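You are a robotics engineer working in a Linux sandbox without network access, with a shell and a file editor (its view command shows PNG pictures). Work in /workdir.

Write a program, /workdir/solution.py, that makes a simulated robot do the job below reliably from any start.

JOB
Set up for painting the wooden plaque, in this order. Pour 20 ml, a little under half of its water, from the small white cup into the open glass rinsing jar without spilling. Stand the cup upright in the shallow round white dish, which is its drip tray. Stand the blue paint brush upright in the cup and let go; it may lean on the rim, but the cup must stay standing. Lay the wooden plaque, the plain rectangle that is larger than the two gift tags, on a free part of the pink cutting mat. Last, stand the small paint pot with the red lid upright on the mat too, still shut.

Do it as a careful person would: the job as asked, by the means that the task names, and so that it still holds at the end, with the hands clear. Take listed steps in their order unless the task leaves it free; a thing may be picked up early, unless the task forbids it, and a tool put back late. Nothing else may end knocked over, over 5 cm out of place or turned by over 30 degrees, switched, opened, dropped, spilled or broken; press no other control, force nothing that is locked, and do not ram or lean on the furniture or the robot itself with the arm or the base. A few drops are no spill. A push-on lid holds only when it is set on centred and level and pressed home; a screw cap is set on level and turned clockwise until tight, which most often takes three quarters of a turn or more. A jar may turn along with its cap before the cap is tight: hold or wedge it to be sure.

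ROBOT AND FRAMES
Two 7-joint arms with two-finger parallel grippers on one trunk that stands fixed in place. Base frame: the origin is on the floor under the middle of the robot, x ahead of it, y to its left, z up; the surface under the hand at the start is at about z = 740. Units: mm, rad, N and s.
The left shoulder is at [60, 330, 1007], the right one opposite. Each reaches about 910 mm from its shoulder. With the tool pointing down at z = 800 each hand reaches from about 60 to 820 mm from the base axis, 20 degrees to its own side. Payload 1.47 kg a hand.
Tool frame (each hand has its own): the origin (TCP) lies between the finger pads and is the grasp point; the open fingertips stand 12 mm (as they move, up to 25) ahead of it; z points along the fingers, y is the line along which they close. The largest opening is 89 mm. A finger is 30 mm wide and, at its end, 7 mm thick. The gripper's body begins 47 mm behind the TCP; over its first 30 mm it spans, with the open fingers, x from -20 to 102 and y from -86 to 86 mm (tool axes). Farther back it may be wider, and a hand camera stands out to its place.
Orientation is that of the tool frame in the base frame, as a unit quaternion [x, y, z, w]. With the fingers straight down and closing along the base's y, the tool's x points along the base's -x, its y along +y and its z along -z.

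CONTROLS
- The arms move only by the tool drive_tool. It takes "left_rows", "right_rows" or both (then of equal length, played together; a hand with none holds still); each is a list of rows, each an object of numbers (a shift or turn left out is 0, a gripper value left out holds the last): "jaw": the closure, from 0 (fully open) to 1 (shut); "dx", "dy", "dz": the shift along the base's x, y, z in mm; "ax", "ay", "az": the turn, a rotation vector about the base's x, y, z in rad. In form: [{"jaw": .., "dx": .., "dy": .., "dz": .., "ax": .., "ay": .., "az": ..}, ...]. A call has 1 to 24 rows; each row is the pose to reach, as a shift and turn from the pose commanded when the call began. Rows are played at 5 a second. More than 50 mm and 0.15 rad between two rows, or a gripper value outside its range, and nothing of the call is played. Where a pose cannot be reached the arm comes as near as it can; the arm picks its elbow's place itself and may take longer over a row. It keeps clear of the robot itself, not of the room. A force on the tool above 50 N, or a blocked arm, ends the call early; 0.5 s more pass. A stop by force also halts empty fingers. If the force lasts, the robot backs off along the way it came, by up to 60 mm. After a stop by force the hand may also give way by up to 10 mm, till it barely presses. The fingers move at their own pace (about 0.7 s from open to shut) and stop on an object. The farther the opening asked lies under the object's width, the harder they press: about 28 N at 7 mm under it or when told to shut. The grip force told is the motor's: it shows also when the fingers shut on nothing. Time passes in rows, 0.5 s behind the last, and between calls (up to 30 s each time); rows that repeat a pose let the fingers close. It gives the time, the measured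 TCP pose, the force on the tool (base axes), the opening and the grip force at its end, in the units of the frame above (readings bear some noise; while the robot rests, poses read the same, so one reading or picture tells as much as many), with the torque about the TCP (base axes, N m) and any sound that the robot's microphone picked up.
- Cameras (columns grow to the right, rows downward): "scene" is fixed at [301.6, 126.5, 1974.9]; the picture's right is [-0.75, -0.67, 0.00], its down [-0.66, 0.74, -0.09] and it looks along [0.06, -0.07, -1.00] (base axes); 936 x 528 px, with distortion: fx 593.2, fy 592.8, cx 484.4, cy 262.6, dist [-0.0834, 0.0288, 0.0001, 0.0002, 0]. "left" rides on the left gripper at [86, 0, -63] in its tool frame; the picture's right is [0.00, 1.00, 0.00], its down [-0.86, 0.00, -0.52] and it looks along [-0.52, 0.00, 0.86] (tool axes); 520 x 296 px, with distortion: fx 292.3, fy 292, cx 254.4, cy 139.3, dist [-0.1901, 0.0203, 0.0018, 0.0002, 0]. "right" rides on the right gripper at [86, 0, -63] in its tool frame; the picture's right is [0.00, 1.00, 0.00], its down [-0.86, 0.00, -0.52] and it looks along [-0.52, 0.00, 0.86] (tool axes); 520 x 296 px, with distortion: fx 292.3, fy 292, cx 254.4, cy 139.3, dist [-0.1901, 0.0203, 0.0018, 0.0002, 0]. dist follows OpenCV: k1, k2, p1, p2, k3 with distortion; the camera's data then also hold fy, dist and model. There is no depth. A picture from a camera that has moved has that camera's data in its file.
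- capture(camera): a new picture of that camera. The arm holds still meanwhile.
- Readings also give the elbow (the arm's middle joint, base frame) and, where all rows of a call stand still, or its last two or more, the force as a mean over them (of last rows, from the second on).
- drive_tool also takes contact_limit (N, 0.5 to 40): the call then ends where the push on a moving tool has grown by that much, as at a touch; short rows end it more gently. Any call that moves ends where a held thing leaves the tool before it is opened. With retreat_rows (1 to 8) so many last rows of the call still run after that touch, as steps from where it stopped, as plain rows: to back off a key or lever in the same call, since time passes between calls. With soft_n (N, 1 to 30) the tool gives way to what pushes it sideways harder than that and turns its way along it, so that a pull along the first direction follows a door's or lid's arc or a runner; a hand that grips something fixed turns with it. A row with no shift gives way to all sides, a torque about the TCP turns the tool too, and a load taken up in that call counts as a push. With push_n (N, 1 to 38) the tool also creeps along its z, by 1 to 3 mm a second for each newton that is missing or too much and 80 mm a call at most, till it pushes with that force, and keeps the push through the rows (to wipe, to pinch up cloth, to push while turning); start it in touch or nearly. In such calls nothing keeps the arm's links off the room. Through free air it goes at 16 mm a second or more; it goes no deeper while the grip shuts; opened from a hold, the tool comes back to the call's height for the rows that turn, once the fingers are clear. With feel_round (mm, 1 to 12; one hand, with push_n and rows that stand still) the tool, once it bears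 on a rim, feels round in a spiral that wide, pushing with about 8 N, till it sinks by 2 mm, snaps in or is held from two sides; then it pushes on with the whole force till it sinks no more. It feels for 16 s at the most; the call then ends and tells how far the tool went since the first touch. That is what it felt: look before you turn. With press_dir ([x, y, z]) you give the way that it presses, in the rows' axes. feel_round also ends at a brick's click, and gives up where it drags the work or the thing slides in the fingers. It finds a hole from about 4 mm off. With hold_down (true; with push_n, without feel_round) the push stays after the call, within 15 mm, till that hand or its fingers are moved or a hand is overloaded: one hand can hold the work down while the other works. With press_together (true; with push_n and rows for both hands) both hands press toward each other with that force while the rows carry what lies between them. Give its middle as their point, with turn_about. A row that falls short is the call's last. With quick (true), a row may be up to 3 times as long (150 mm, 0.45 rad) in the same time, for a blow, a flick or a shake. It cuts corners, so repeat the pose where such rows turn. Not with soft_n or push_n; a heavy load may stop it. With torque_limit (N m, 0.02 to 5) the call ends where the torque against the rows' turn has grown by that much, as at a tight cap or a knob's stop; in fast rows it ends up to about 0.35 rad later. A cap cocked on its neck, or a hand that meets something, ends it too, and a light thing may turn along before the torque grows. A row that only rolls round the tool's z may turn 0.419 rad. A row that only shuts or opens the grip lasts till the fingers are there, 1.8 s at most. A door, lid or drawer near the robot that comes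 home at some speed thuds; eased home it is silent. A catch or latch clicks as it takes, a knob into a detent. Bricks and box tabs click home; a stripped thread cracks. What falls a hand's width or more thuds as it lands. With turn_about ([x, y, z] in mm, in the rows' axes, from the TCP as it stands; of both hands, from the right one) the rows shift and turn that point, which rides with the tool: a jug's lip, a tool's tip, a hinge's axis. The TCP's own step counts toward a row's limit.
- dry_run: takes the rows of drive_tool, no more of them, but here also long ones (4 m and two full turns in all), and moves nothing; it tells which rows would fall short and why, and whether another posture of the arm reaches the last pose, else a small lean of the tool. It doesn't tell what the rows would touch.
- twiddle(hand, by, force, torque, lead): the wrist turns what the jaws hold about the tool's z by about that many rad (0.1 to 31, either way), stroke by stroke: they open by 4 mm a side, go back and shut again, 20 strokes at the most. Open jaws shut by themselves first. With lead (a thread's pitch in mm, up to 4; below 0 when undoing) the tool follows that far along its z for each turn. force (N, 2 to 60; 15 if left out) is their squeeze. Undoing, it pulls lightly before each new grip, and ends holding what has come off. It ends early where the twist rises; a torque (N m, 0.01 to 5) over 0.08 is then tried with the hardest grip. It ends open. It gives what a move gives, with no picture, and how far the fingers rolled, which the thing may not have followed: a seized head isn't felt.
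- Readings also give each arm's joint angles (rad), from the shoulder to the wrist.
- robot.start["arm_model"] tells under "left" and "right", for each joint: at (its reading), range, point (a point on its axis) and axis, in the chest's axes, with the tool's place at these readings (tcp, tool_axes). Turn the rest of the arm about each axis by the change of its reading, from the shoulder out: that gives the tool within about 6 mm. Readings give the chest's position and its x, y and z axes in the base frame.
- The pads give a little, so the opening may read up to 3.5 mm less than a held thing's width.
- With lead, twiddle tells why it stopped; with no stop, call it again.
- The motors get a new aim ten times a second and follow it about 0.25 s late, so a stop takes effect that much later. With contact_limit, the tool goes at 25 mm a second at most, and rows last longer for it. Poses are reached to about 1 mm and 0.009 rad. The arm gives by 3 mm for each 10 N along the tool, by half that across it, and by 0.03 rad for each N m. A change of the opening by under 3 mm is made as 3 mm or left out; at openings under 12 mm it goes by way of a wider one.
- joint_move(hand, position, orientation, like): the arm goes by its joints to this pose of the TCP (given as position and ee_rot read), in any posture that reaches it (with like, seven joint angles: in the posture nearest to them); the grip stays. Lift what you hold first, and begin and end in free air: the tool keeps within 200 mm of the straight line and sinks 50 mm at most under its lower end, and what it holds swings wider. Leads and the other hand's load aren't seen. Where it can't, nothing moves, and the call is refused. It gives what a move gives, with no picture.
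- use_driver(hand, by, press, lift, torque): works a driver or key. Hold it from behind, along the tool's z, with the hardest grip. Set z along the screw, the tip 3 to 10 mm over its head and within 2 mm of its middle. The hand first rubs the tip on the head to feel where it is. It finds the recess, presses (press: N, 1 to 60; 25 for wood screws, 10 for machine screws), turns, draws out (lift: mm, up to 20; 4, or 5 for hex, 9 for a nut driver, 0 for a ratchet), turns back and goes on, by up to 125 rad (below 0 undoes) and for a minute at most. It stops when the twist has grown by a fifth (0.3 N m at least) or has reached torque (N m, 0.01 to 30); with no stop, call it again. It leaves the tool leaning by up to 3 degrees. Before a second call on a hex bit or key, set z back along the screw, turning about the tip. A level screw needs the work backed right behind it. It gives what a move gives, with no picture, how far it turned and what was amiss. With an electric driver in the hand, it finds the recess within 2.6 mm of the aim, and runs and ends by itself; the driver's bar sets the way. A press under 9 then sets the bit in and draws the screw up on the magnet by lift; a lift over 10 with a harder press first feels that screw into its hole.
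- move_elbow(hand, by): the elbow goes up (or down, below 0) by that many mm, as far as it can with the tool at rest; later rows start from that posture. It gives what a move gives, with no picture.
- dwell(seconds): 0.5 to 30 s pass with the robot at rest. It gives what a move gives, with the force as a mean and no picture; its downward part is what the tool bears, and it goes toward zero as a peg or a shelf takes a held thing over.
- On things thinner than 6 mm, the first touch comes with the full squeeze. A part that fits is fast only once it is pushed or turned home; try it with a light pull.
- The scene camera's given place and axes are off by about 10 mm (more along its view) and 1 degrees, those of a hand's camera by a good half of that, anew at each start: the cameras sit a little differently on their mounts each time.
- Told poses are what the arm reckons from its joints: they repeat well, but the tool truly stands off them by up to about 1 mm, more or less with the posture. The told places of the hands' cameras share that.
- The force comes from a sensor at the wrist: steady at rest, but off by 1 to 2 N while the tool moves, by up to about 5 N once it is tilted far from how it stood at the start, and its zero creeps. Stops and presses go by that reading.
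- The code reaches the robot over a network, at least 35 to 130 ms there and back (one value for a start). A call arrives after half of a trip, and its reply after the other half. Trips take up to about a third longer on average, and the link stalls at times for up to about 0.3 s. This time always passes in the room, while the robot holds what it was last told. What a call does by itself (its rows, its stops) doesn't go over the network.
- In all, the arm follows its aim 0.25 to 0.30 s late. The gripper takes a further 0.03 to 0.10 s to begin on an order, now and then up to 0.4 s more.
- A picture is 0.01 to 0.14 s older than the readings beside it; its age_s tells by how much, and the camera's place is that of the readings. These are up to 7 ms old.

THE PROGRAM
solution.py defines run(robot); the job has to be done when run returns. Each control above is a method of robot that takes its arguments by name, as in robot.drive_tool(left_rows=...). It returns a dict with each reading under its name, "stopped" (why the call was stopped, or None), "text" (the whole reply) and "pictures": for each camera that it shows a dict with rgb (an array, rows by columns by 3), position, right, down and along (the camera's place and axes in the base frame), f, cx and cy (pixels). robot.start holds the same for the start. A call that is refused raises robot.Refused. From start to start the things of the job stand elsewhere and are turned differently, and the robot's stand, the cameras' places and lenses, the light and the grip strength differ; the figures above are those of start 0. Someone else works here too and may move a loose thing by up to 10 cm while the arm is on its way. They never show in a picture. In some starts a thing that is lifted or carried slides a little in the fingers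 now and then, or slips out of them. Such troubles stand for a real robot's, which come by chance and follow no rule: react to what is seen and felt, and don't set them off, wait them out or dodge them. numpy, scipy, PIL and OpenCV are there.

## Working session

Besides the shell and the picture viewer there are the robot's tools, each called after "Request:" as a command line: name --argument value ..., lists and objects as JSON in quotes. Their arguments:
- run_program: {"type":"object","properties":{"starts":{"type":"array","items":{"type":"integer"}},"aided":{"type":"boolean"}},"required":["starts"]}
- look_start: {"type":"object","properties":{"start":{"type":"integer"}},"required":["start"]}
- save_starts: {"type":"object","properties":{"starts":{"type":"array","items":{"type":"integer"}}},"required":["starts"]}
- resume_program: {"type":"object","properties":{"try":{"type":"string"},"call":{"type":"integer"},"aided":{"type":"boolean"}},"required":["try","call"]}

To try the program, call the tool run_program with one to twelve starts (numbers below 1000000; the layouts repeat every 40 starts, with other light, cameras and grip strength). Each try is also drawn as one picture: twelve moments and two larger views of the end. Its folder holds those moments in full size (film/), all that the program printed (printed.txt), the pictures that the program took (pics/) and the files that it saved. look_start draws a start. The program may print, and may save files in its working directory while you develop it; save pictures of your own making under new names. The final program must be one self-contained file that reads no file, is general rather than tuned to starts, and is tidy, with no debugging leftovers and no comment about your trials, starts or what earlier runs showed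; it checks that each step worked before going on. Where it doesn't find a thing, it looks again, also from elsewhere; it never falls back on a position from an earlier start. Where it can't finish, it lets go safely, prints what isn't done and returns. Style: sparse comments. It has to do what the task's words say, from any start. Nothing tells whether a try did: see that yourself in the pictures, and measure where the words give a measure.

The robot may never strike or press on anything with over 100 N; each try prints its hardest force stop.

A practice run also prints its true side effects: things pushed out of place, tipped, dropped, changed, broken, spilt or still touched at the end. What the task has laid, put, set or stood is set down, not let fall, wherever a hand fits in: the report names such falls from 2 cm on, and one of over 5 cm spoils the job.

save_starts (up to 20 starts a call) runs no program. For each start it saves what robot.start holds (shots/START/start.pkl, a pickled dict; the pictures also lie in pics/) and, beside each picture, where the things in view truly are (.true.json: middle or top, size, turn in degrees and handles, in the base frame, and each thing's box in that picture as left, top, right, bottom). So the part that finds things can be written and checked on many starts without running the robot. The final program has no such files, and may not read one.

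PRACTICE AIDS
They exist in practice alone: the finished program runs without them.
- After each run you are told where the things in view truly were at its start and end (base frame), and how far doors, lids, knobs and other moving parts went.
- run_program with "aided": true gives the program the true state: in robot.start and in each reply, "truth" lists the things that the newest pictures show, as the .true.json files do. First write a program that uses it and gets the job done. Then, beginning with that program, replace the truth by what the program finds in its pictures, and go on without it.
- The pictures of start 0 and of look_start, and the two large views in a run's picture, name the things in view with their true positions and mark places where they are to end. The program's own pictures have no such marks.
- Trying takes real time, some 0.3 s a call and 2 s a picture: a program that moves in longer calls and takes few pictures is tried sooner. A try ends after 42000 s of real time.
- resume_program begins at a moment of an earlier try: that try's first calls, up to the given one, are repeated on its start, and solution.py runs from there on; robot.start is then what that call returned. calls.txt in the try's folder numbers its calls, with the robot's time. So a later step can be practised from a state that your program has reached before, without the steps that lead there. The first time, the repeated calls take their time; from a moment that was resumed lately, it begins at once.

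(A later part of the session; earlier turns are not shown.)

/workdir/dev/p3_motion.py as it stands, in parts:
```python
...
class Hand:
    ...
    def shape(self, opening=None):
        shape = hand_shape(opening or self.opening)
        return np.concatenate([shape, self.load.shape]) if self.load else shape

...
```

View /tmp/m.png

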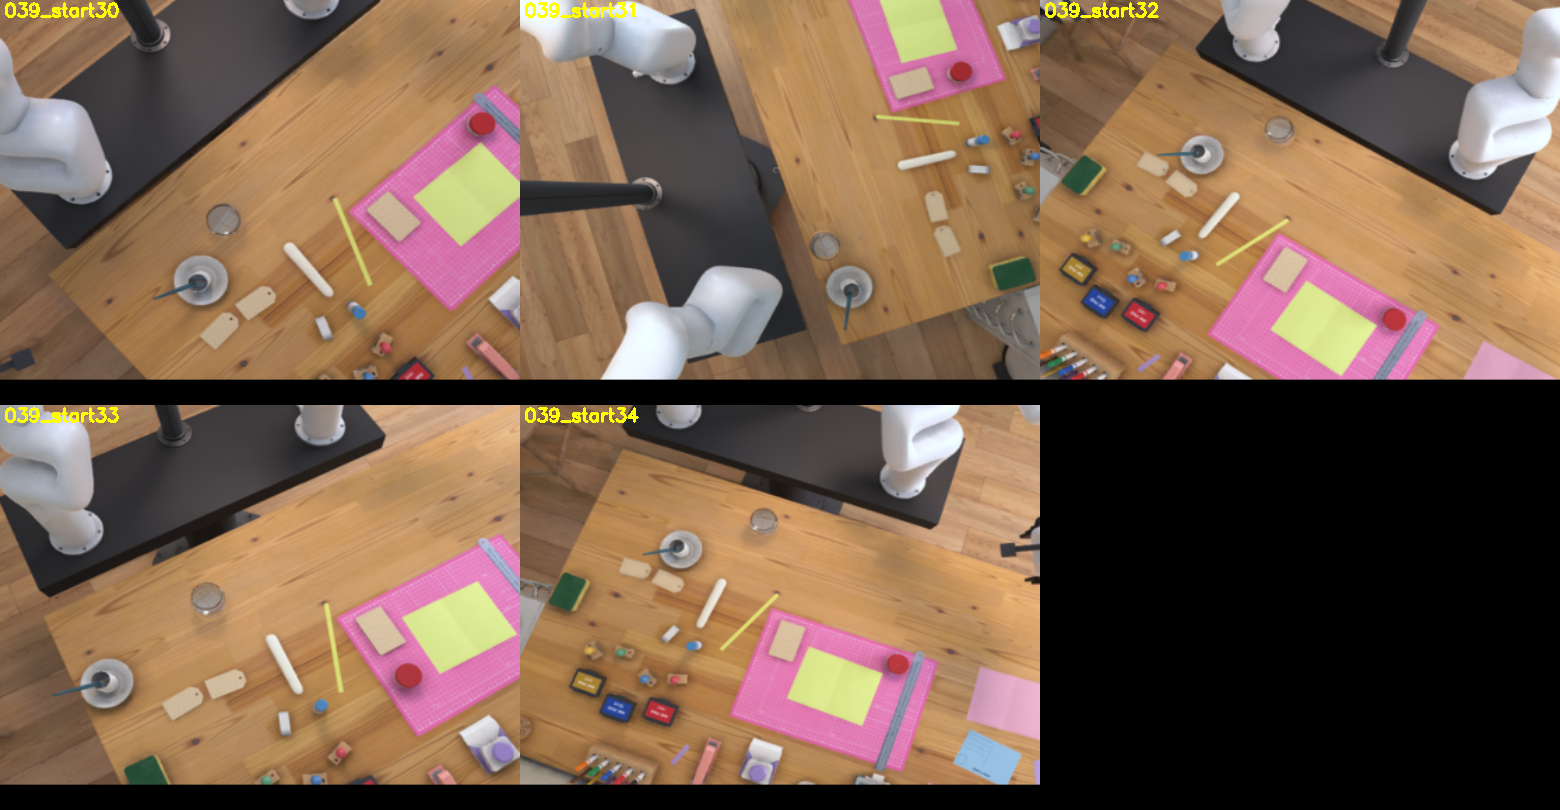

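Request:
run_program --starts '[35,36,37,38,39]'

```text
start 35: the program ran to its end; ended at 362 s after 284 calls; force stops 0; side effects: none; picture: runs/040_start35/film.png
truly, at the start (base frame, mm): cup of clean water middle [415.0, -96.0, 770.0], turned -122.0 degrees; rinsing jar middle [267.0, -91.0, 782.0], turned -128.0 degrees; bead dish middle [358.0, -323.0, 752.0], turned -8.0 degrees; paint brush middle [357.0, 60.0, 745.0], turned -171.0 degrees; water cup top [415.0, -96.0, 744.0], turned -122.0 degrees; wooden plaque middle [371.0, 256.0, 743.0], turned 110.0 degrees; pink cutting mat top [650.0, 300.0, 742.0], turned -90.0 degrees; paint pot middle [410.0, 0.0, 760.0], turned -90.0 degrees; paint pot lid middle [410.0, 0.0, 776.0], turned -90.0 degrees; paper strip middle [550.0, 36.0, 740.0], its own corners [[452.0, 72.0, 740.0], [645.0, -10.0, 740.0], [649.0, -1.0, 740.0], [456.0, 81.0, 740.0]], 100% lying open; wooden gift tag middle [515.0, -200.0, 741.0], turned -96.0 degrees; paper folding stick middle [535.0, -75.0, 743.0], turned -4.0 degrees; glue stick cap middle [655.0, -65.0, 816.0], turned -90.0 degrees; wooden gift tag middle [510.0, -295.0, 741.0], turned -85.0 degrees
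truly, at the end (base frame, mm): cup of clean water middle [358.0, -322.0, 778.0], turned -128.0 degrees; rinsing jar middle [267.0, -91.0, 782.0], turned -128.0 degrees; bead dish middle [358.0, -323.0, 752.0], turned -8.0 degrees; paint brush middle [372.0, -344.0, 836.0], turned 120.0 degrees; wooden plaque middle [594.0, 132.0, 745.0], turned -180.0 degrees; pink cutting mat top [650.0, 300.0, 742.0], turned -90.0 degrees; paint pot middle [537.0, 420.0, 762.0], turned -107.0 degrees; paint pot lid middle [537.0, 420.0, 778.0], turned -107.0 degrees; perforated card middle [545.0, 735.0, 742.0], its own corners [[467.0, 832.0, 740.0], [474.0, 633.0, 740.0], [623.0, 638.0, 740.0], [616.0, 837.0, 740.0]], 100% lying open
truly, parts that move: punch drawer slides from 0 (shut) to 92 (open) mm: 0 at the start, 0 to 0 on the way, 0 at the end; circle punch ram slides from 0 (shut) to 4 (open) mm: -0 at the start, -0 to -0 on the way, -0 at the end
Setback: the cup shifted in the fingers
Setback: the plaque slipped out of the fingers
Done; about 21.0 ml poured.

start 36: the program ran to its end; ended at 275 s after 216 calls; force stops 0; side effects: none; picture: runs/040_start36/film.png
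truly, at the start (base frame, mm): cup of clean water middle [315.0, -356.0, 770.0], turned 144.0 degrees; rinsing jar middle [280.0, -80.0, 782.0], turned 40.0 degrees; bead dish middle [379.0, -206.0, 752.0], turned -177.0 degrees; paint brush middle [388.0, 65.0, 745.0], turned 101.0 degrees; water cup top [315.0, -356.0, 744.0], turned 144.0 degrees; wooden plaque middle [284.0, 225.0, 743.0], turned -123.0 degrees; pink cutting mat top [700.0, 250.0, 742.0], turned -90.0 degrees; paint pot middle [460.0, -50.0, 760.0], turned -90.0 degrees; paint pot lid middle [460.0, -50.0, 776.0], turned -90.0 degrees; paper strip middle [600.0, -14.0, 740.0], its own corners [[502.0, 22.0, 740.0], [695.0, -60.0, 740.0], [699.0, -51.0, 740.0], [506.0, 31.0, 740.0]], 100% lying open; paper folding stick middle [585.0, -125.0, 743.0], turned -4.0 degrees; wooden gift tag middle [565.0, -250.0, 741.0], turned -96.0 degrees; wooden gift tag middle [560.0, -345.0, 741.0], turned -85.0 degrees; glue stick cap middle [705.0, -115.0, 816.0], turned -90.0 degrees
truly, at the end (base frame, mm): cup of clean water middle [379.0, -206.0, 778.0], turned -171.0 degrees; rinsing jar middle [280.0, -80.0, 782.0], turned 40.0 degrees; bead dish middle [379.0, -206.0, 752.0], turned -177.0 degrees; paint brush middle [379.0, -231.0, 836.0], turned 91.0 degrees; water cup top [379.0, -206.0, 752.0], turned -171.0 degrees; wooden plaque middle [618.0, 92.0, 745.0], turned 0.0 degrees; pink cutting mat top [700.0, 250.0, 742.0], turned -90.0 degrees
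truly, parts that move: corner rounder button slides from 0 (shut) to 8 (open) mm: -0 at the start, -0 to -0 on the way, -0 at the end
Done; about 19.9 ml poured.

start 37: the program ran to its end; ended at 280 s after 217 calls; force stops 0; side effects: none; picture: runs/040_start37/film.png
truly, at the start (base frame, mm): cup of clean water middle [248.0, -312.0, 770.0], turned 120.0 degrees; rinsing jar middle [373.0, -73.0, 782.0], turned -105.0 degrees; bead dish middle [408.0, -309.0, 752.0], turned -58.0 degrees; paint brush middle [245.0, 13.0, 745.0], turned -93.0 degrees; water cup top [248.0, -312.0, 744.0], turned 120.0 degrees; wooden plaque middle [422.0, 260.0, 743.0], turned -148.0 degrees; pink cutting mat top [650.0, 350.0, 742.0], turned -90.0 degrees; paint pot middle [410.0, 50.0, 760.0], turned -90.0 degrees; paint pot lid middle [410.0, 50.0, 776.0], turned -90.0 degrees; wooden gift tag middle [510.0, -245.0, 741.0], turned -85.0 degrees; wooden gift tag middle [515.0, -150.0, 741.0], turned -96.0 degrees; paper folding stick middle [535.0, -25.0, 743.0], turned -4.0 degrees; glue stick cap middle [655.0, -15.0, 816.0], turned -90.0 degrees; green-backed scouring sponge middle [630.0, -375.0, 756.0]; paper strip middle [550.0, 86.0, 740.0], its own corners [[452.0, 122.0, 740.0], [645.0, 40.0, 740.0], [649.0, 49.0, 740.0], [456.0, 131.0, 740.0]], 100% lying open; eraser middle [650.0, -90.0, 745.0], turned -22.0 degrees
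truly, at the end (base frame, mm): cup of clean water middle [409.0, -310.0, 778.0], turned 119.0 degrees; rinsing jar middle [373.0, -73.0, 782.0], turned -105.0 degrees; bead dish middle [408.0, -309.0, 752.0], turned -58.0 degrees; paint brush middle [407.0, -284.0, 835.0], turned -88.0 degrees; water cup top [409.0, -310.0, 752.0], turned 119.0 degrees; wooden plaque middle [567.0, 191.0, 745.0], turned 180.0 degrees; pink cutting mat top [650.0, 350.0, 742.0], turned -90.0 degrees; paint pot middle [665.0, 196.0, 762.0], turned -128.0 degrees
truly, parts that move: corner rounder button slides from 0 (shut) to 8 (open) mm: -0 at the start, -0 to -0 on the way, -0 at the end; stapler arm turns from 0 (shut) to 10 (open) degrees: -0 at the start, -0 to -0 on the way, -0 at the end
Done; about 21.4 ml poured.

start 38: the program ran to its end; ended at 285 s after 226 calls; force stops 0; side effects: none; picture: runs/040_start38/film.png
truly, at the start (base frame, mm): cup of clean water middle [234.0, -92.0, 770.0], turned 73.0 degrees; rinsing jar middle [253.0, -273.0, 782.0], turned 36.0 degrees; bead dish middle [385.0, -221.0, 752.0], turned 179.0 degrees; paint brush middle [221.0, 141.0, 745.0], turned 67.0 degrees; water cup top [234.0, -92.0, 744.0], turned 73.0 degrees; wooden plaque middle [246.0, 384.0, 743.0], turned -3.0 degrees; pink cutting mat top [650.0, 300.0, 742.0], turned -90.0 degrees; paint pot middle [410.0, 0.0, 760.0], turned -90.0 degrees; paint pot lid middle [410.0, 0.0, 776.0], turned -90.0 degrees; paper folding stick middle [535.0, -75.0, 743.0], turned -4.0 degrees; wooden gift tag middle [515.0, -200.0, 741.0], turned -96.0 degrees; glue stick cap middle [655.0, -65.0, 816.0], turned -90.0 degrees; wooden gift tag middle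 [510.0, -295.0, 741.0], turned -85.0 degrees; paper strip middle [550.0, 36.0, 740.0], its own corners [[452.0, 72.0, 740.0], [645.0, -10.0, 740.0], [649.0, -1.0, 740.0], [456.0, 81.0, 740.0]], 100% lying open; glue stick middle [655.0, -65.0, 778.0], turned -90.0 degrees; eraser middle [650.0, -140.0, 745.0], turned -22.0 degrees
truly, at the end (base frame, mm): cup of clean water middle [385.0, -221.0, 778.0], turned 58.0 degrees; rinsing jar middle [253.0, -273.0, 782.0], turned 36.0 degrees; bead dish middle [385.0, -221.0, 752.0], turned 179.0 degrees; paint brush middle [380.0, -246.0, 836.0], turned 77.0 degrees; wooden plaque middle [570.0, 140.0, 745.0], turned 0.0 degrees; pink cutting mat top [650.0, 300.0, 742.0], turned -90.0 degrees; paint pot middle [538.0, 420.0, 762.0], turned -105.0 degrees; paint pot lid middle [538.0, 420.0, 778.0], turned -105.0 degrees; perforated card middle [545.0, 735.0, 742.0], its own corners [[467.0, 832.0, 740.0], [474.0, 632.0, 740.0], [624.0, 638.0, 740.0], [617.0, 837.0, 740.0]], 100% lying open
truly, parts that move: punch drawer slides from 0 (shut) to 92 (open) mm: 0 at the start, 0 to 0 on the way, 0 at the end
Done; about 21.1 ml poured.

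start 39: the program ran to its end; ended at 284 s after 216 calls; force stops 0; side effects: none; picture: runs/040_start39/film.png
truly, at the start (base frame, mm): cup of clean water middle [289.0, -250.0, 770.0], turned 33.0 degrees; rinsing jar middle [280.0, -162.0, 782.0], turned 161.0 degrees; bead dish middle [470.0, -200.0, 752.0], turned -90.0 degrees; paint brush middle [313.0, 0.0, 745.0], turned 2.0 degrees; water cup top [289.0, -250.0, 744.0], turned 33.0 degrees; wooden plaque middle [417.0, 128.0, 743.0], turned -134.0 degrees; pink cutting mat top [700.0, 300.0, 742.0], turned -90.0 degrees; paint pot middle [460.0, 0.0, 760.0], turned -90.0 degrees; paint pot lid middle [460.0, 0.0, 776.0], turned -90.0 degrees; wooden gift tag middle [565.0, -200.0, 741.0], turned -96.0 degrees; wooden gift tag middle [560.0, -295.0, 741.0], turned -85.0 degrees; paper folding stick middle [585.0, -75.0, 743.0], turned -4.0 degrees
truly, at the end (base frame, mm): cup of clean water middle [470.0, -201.0, 778.0], turned 33.0 degrees; rinsing jar middle [280.0, -162.0, 782.0], turned 161.0 degrees; bead dish middle [470.0, -200.0, 752.0], turned -90.0 degrees; paint brush middle [464.0, -226.0, 836.0], turned 77.0 degrees; water cup top [470.0, -201.0, 752.0], turned 33.0 degrees; wooden plaque middle [619.0, 140.0, 745.0], turned 0.0 degrees; pink cutting mat top [700.0, 300.0, 742.0], turned -90.0 degrees
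truly, parts that move: corner rounder button slides from 0 (shut) to 8 (open) mm: -0 at the start, -0 to -0 on the way, -0 at the end
Done; about 20.6 ml poured.
```

```bash
cd /workdir && python dev/ends.py '040*'; cat dev/ends.py; ls runs/040_start35 runs/040_start35/film; ls runs/040_start35/pics | wc -l
```

```text
import sys,glob,cv2,numpy as np
ims=[]
for d in sorted(sum((glob.glob('/workdir/runs/'+p) for p in sys.argv[1:]),[])):
    f=sorted(glob.glob(d+'/film/*'))
    im=cv2.imread([x for x in f if x.endswith('.png')][-1]); h,w=im.shape[:2]
    im=cv2.resize(im[int(h*.2):,int(w*.22):int(w*.8)],(520,405)); cv2.putText(im,d.split('/')[-1],(4,16),0,.6,(0,255,255),2); ims.append(im)
c=3
while len(ims)%c: ims.append(ims[0]*0)
cv2.imwrite('/tmp/m.png',np.vstack([np.hstack(ims[i:i+c]) for i in range(0,len(ims),c)]))
runs/040_start35:
calls.txt
film
film.png
pics
printed.txt
solution.py

runs/040_start35/film:
00_0s.png
01_22s.png
02_53s.png
03_83s.png
04_101s.png
05_125s.png
06_161s.png
07_190s.png
08_225s.png
09_266s.png
10_313s.png
11_362s.png
138
```

View /tmp/m.png

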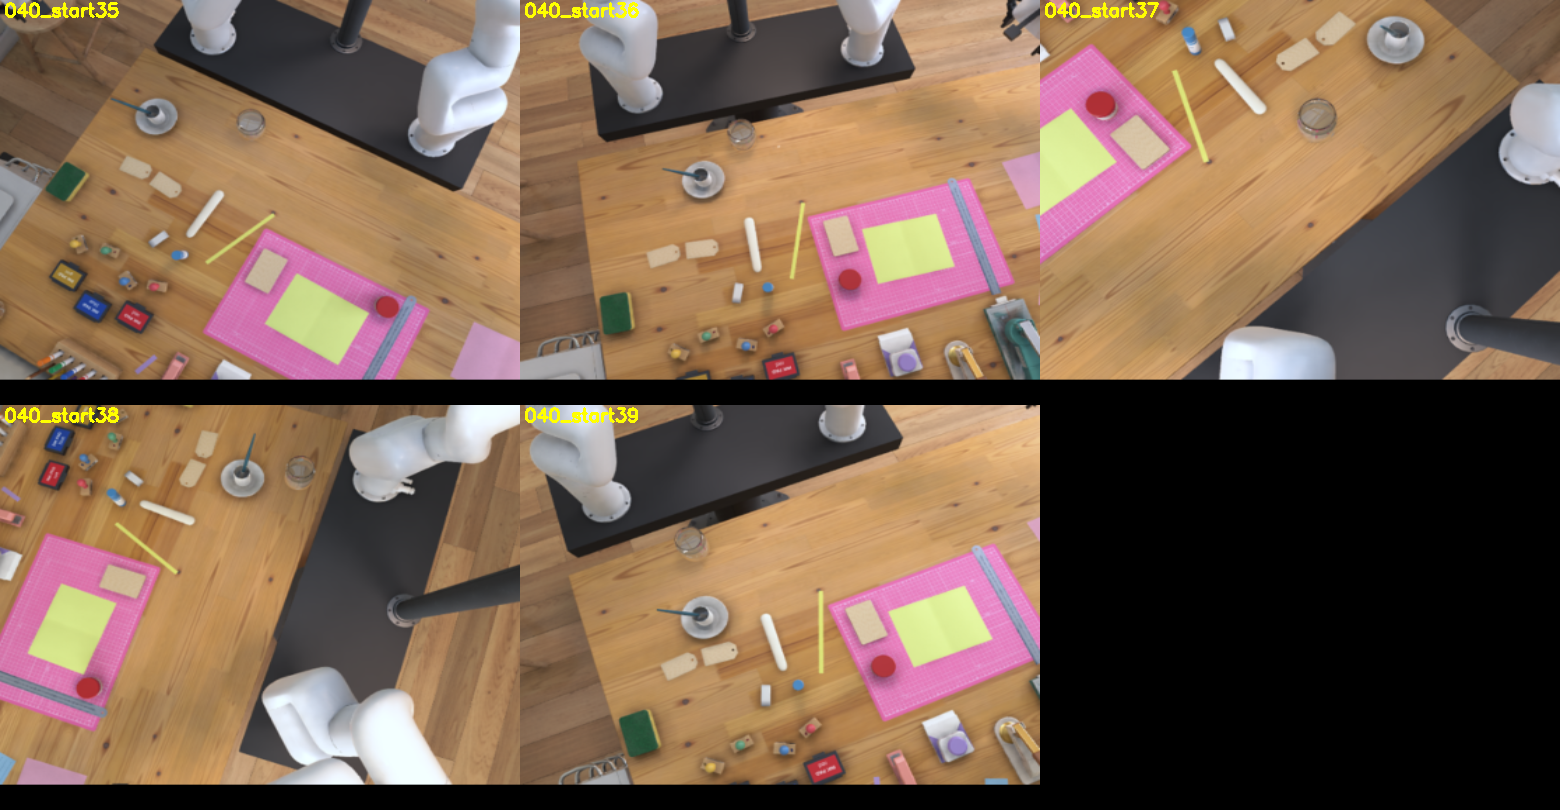

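View /workdir/runs/040_start35/film.png

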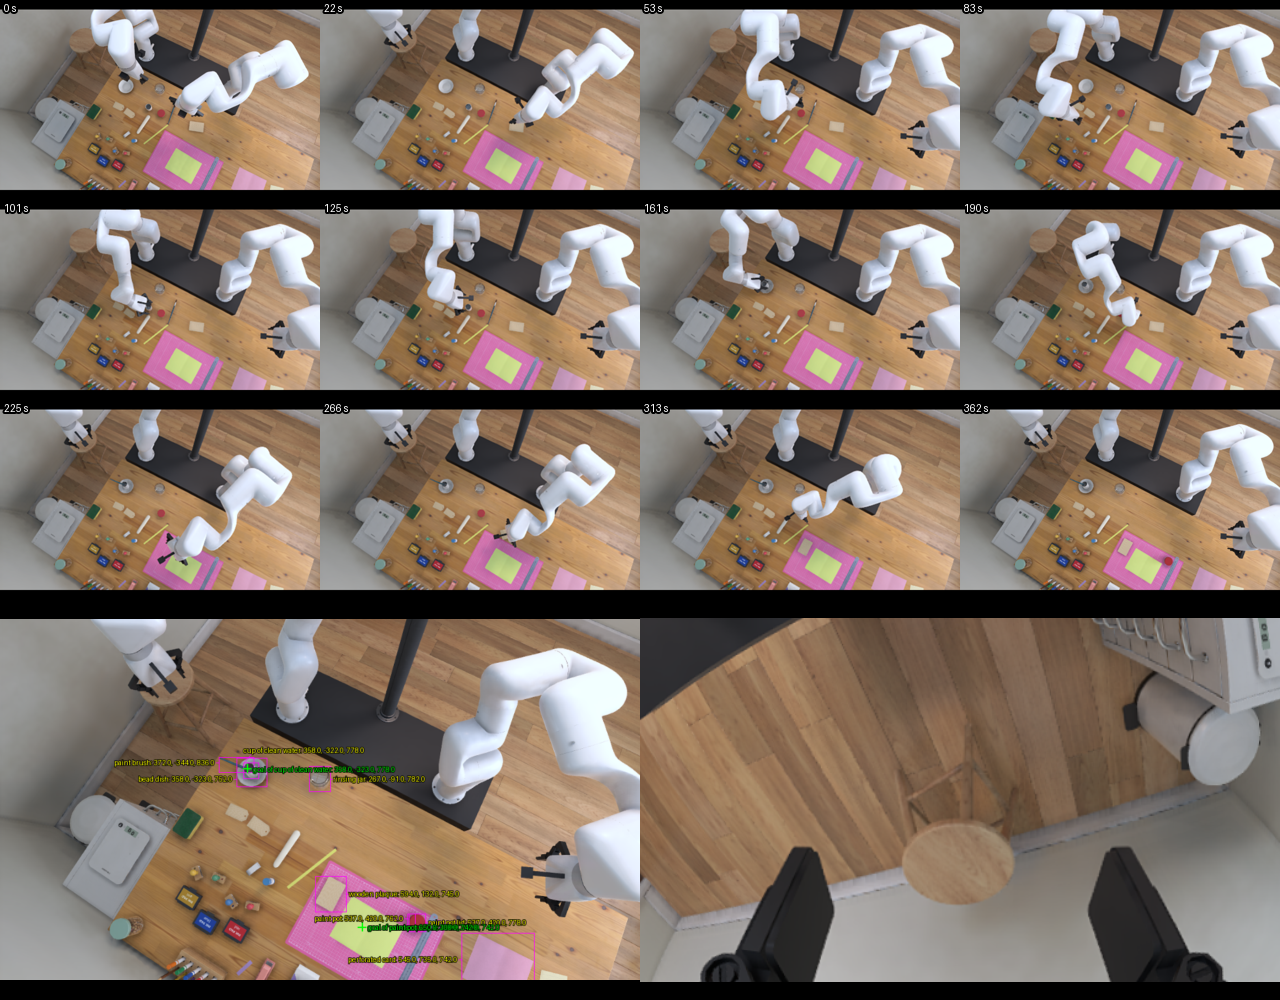

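```bash
cd /workdir && python - <<'E'
import cv2,glob,numpy as np
f=sorted(glob.glob('runs/040_start36/film/*.png'))
a,b=cv2.imread(f[0]),cv2.imread(f[-1]); print(a.shape, f[2], f[-1])
h,w=b.shape[:2]
cx=int(w*.22+(778-520)/520*w*.58); cy=int(h*.2+146/405*h*.8)
ims=[cv2.resize(cv2.imread(x)[cy-40:cy+40,cx-70:cx+50],None,fx=4,fy=4,interpolation=cv2.INTER_CUBIC) for x in (f[2],f[7],f[-1])]
cv2.imwrite('/tmp/z.png',np.hstack(ims))
E
grep -n "" runs/040_start35/calls.txt | sed -n '195,222p' | cut -c1-170; cat dev/pourpics.py
```

```text
(400, 640, 3) runs/040_start36/film/02_47s.png runs/040_start36/film/11_275s.png
195:195 248.1 s dry_run
196:196 249.5 s drive_tool
197:197 252.2 s joint_move
198:198 253.3 s dwell
199:199 256.0 s joint_move
200:200 256.2 s dry_run
201:201 257.9 s drive_tool
202:202 258.0 s capture
203:203 258.2 s dry_run
204:204 260.6 s drive_tool
205:205 260.7 s capture
206:206 261.1 s dry_run
207:207 262.9 s drive_tool
208:208 263.0 s capture
209:209 264.3 s dry_run
210:210 265.9 s drive_tool
211:211 266.0 s capture
212:212 267.4 s drive_tool
213:213 268.4 s drive_tool
214:214 272.3 s drive_tool
215:215 273.9 s drive_tool
216:216 274.8 s drive_tool
217:217 276.0 s drive_tool
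218:218 278.0 s drive_tool
219:219 278.1 s dry_run
220:220 280.5 s drive_tool
221:221 281.3 s drive_tool
222:222 283.3 s drive_tool
import sys,glob,pickle,numpy as np,cv2
ims=[]
for d in sorted(sum((glob.glob('/workdir/runs/'+p) for p in sys.argv[1:]),[])):
    S=pickle.load(open(d+'/shots.pkl','rb'))
    for s in S:
        if ('pose' in s and s['pose'][2]<-0.02 and s['w']<50) or s['tag']=='look/pas':
            im=s['pic']['rgb'][:,60:460,::-1].copy(); cv2.putText(im,d.split('/')[-1].replace('start',''),(2,12),0,.45,(0,255,255),1); ims.append(im)
c=4
while len(ims)%c: ims.append(ims[0]*0)
cv2.imwrite('/tmp/m.png',np.vstack([np.hstack(ims[i:i+c]) for i in range(0,len(ims),c)]))
```

View /tmp/z.png

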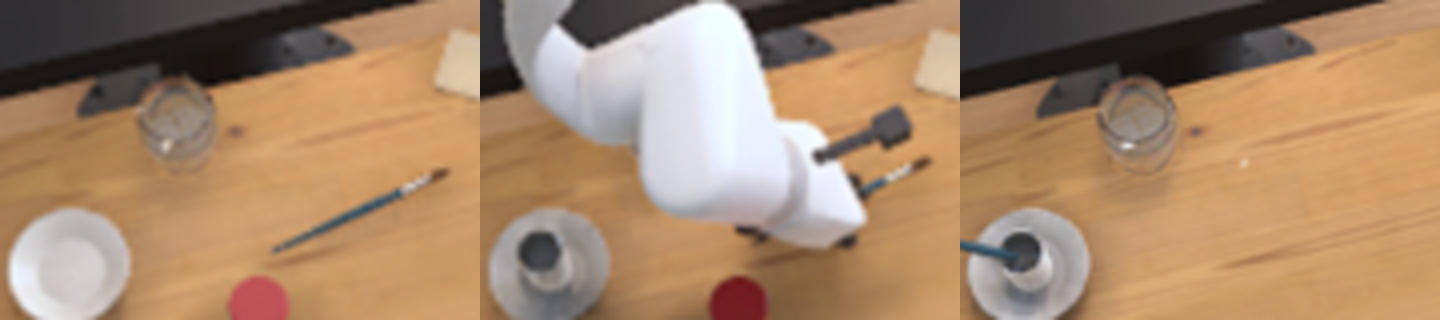

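```bash
cd /workdir && python - <<'E'
import cv2,glob,numpy as np
J={30:(223,219),31:(305,244),32:(239,129),33:(207,192),34:(243,115),35:(250,121),36:(221,132),37:(277,117),38:(299,65),39:(170,135)}
ims=[]
for s,(u,v) in J.items():
    d=glob.glob(f'runs/0[34]*_start{s}')[-1]
    b=cv2.imread(sorted(glob.glob(d+'/film/*.png'))[-1]); h,w=b.shape[:2]
    cx=int(w*.22+u/520*w*.58); cy=int(h*.2+v/405*h*.8)
    im=cv2.resize(b[cy-45:cy+45,cx-45:cx+45],None,fx=3.4,fy=3.4,interpolation=cv2.INTER_CUBIC)
    cv2.putText(im,str(s),(4,16),0,.6,(0,255,255),2); ims.append(im)
cv2.imwrite('/tmp/z.png',np.vstack([np.hstack(ims[:5]),np.hstack(ims[5:])]))
E
sed -n '176,197p' runs/040_start35/calls.txt; ls runs/040_start35/pics | grep png | tr '\n' ' '
```

```text
176 225.6 s dry_run
177 228.2 s drive_tool
178 228.3 s capture
179 229.5 s dry_run
180 231.2 s drive_tool
181 231.2 s capture
182 232.6 s drive_tool
183 233.4 s drive_tool
184 237.3 s drive_tool
185 238.9 s drive_tool
186 239.8 s drive_tool
187 240.8 s drive_tool
188 242.0 s drive_tool
189 242.1 s dry_run
190 243.6 s drive_tool
191 244.7 s dwell
192 245.7 s drive_tool
193 247.0 s drive_tool
194 248.0 s drive_tool
195 248.1 s dry_run
196 249.5 s drive_tool
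197 252.2 s joint_move
000_left.png 000_right.png 000_scene.png 006_left.png 009_left.png 013_left.png 016_left.png 020_left.png 023_left.png 033_right.png 037_right.png 040_right.png 044_right.png 047_right.png 051_right.png 058_right.png 062_right.png 065_right.png 068_right.png 073_right.png 076_right.png 078_right.png 080_right.png 097_right.png 101_right.png 104_right.png 107_right.png 112_right.png 114_right.png 116_right.png 119_right.png 122_right.png 124_right.png 125_right.png 127_right.png 128_right.png 132_right.png 135_right.png 136_right.png 141_right.png 147_right.png 151_right.png 154_right.png 161_right.png 164_right.png 173_right.png 176_right.png 178_right.png 181_right.png 188_right.png 191_right.png 196_left.png 200_left.png 203_left.png 206_left.png 229_left.png 232_left.png 235_left.png 239_left.png 258_left.png 265_left.png 268_left.png 271_left.png 274_left.png 293_left.png 300_right.png 303_right.png 309_left.png 312_left.png 
```

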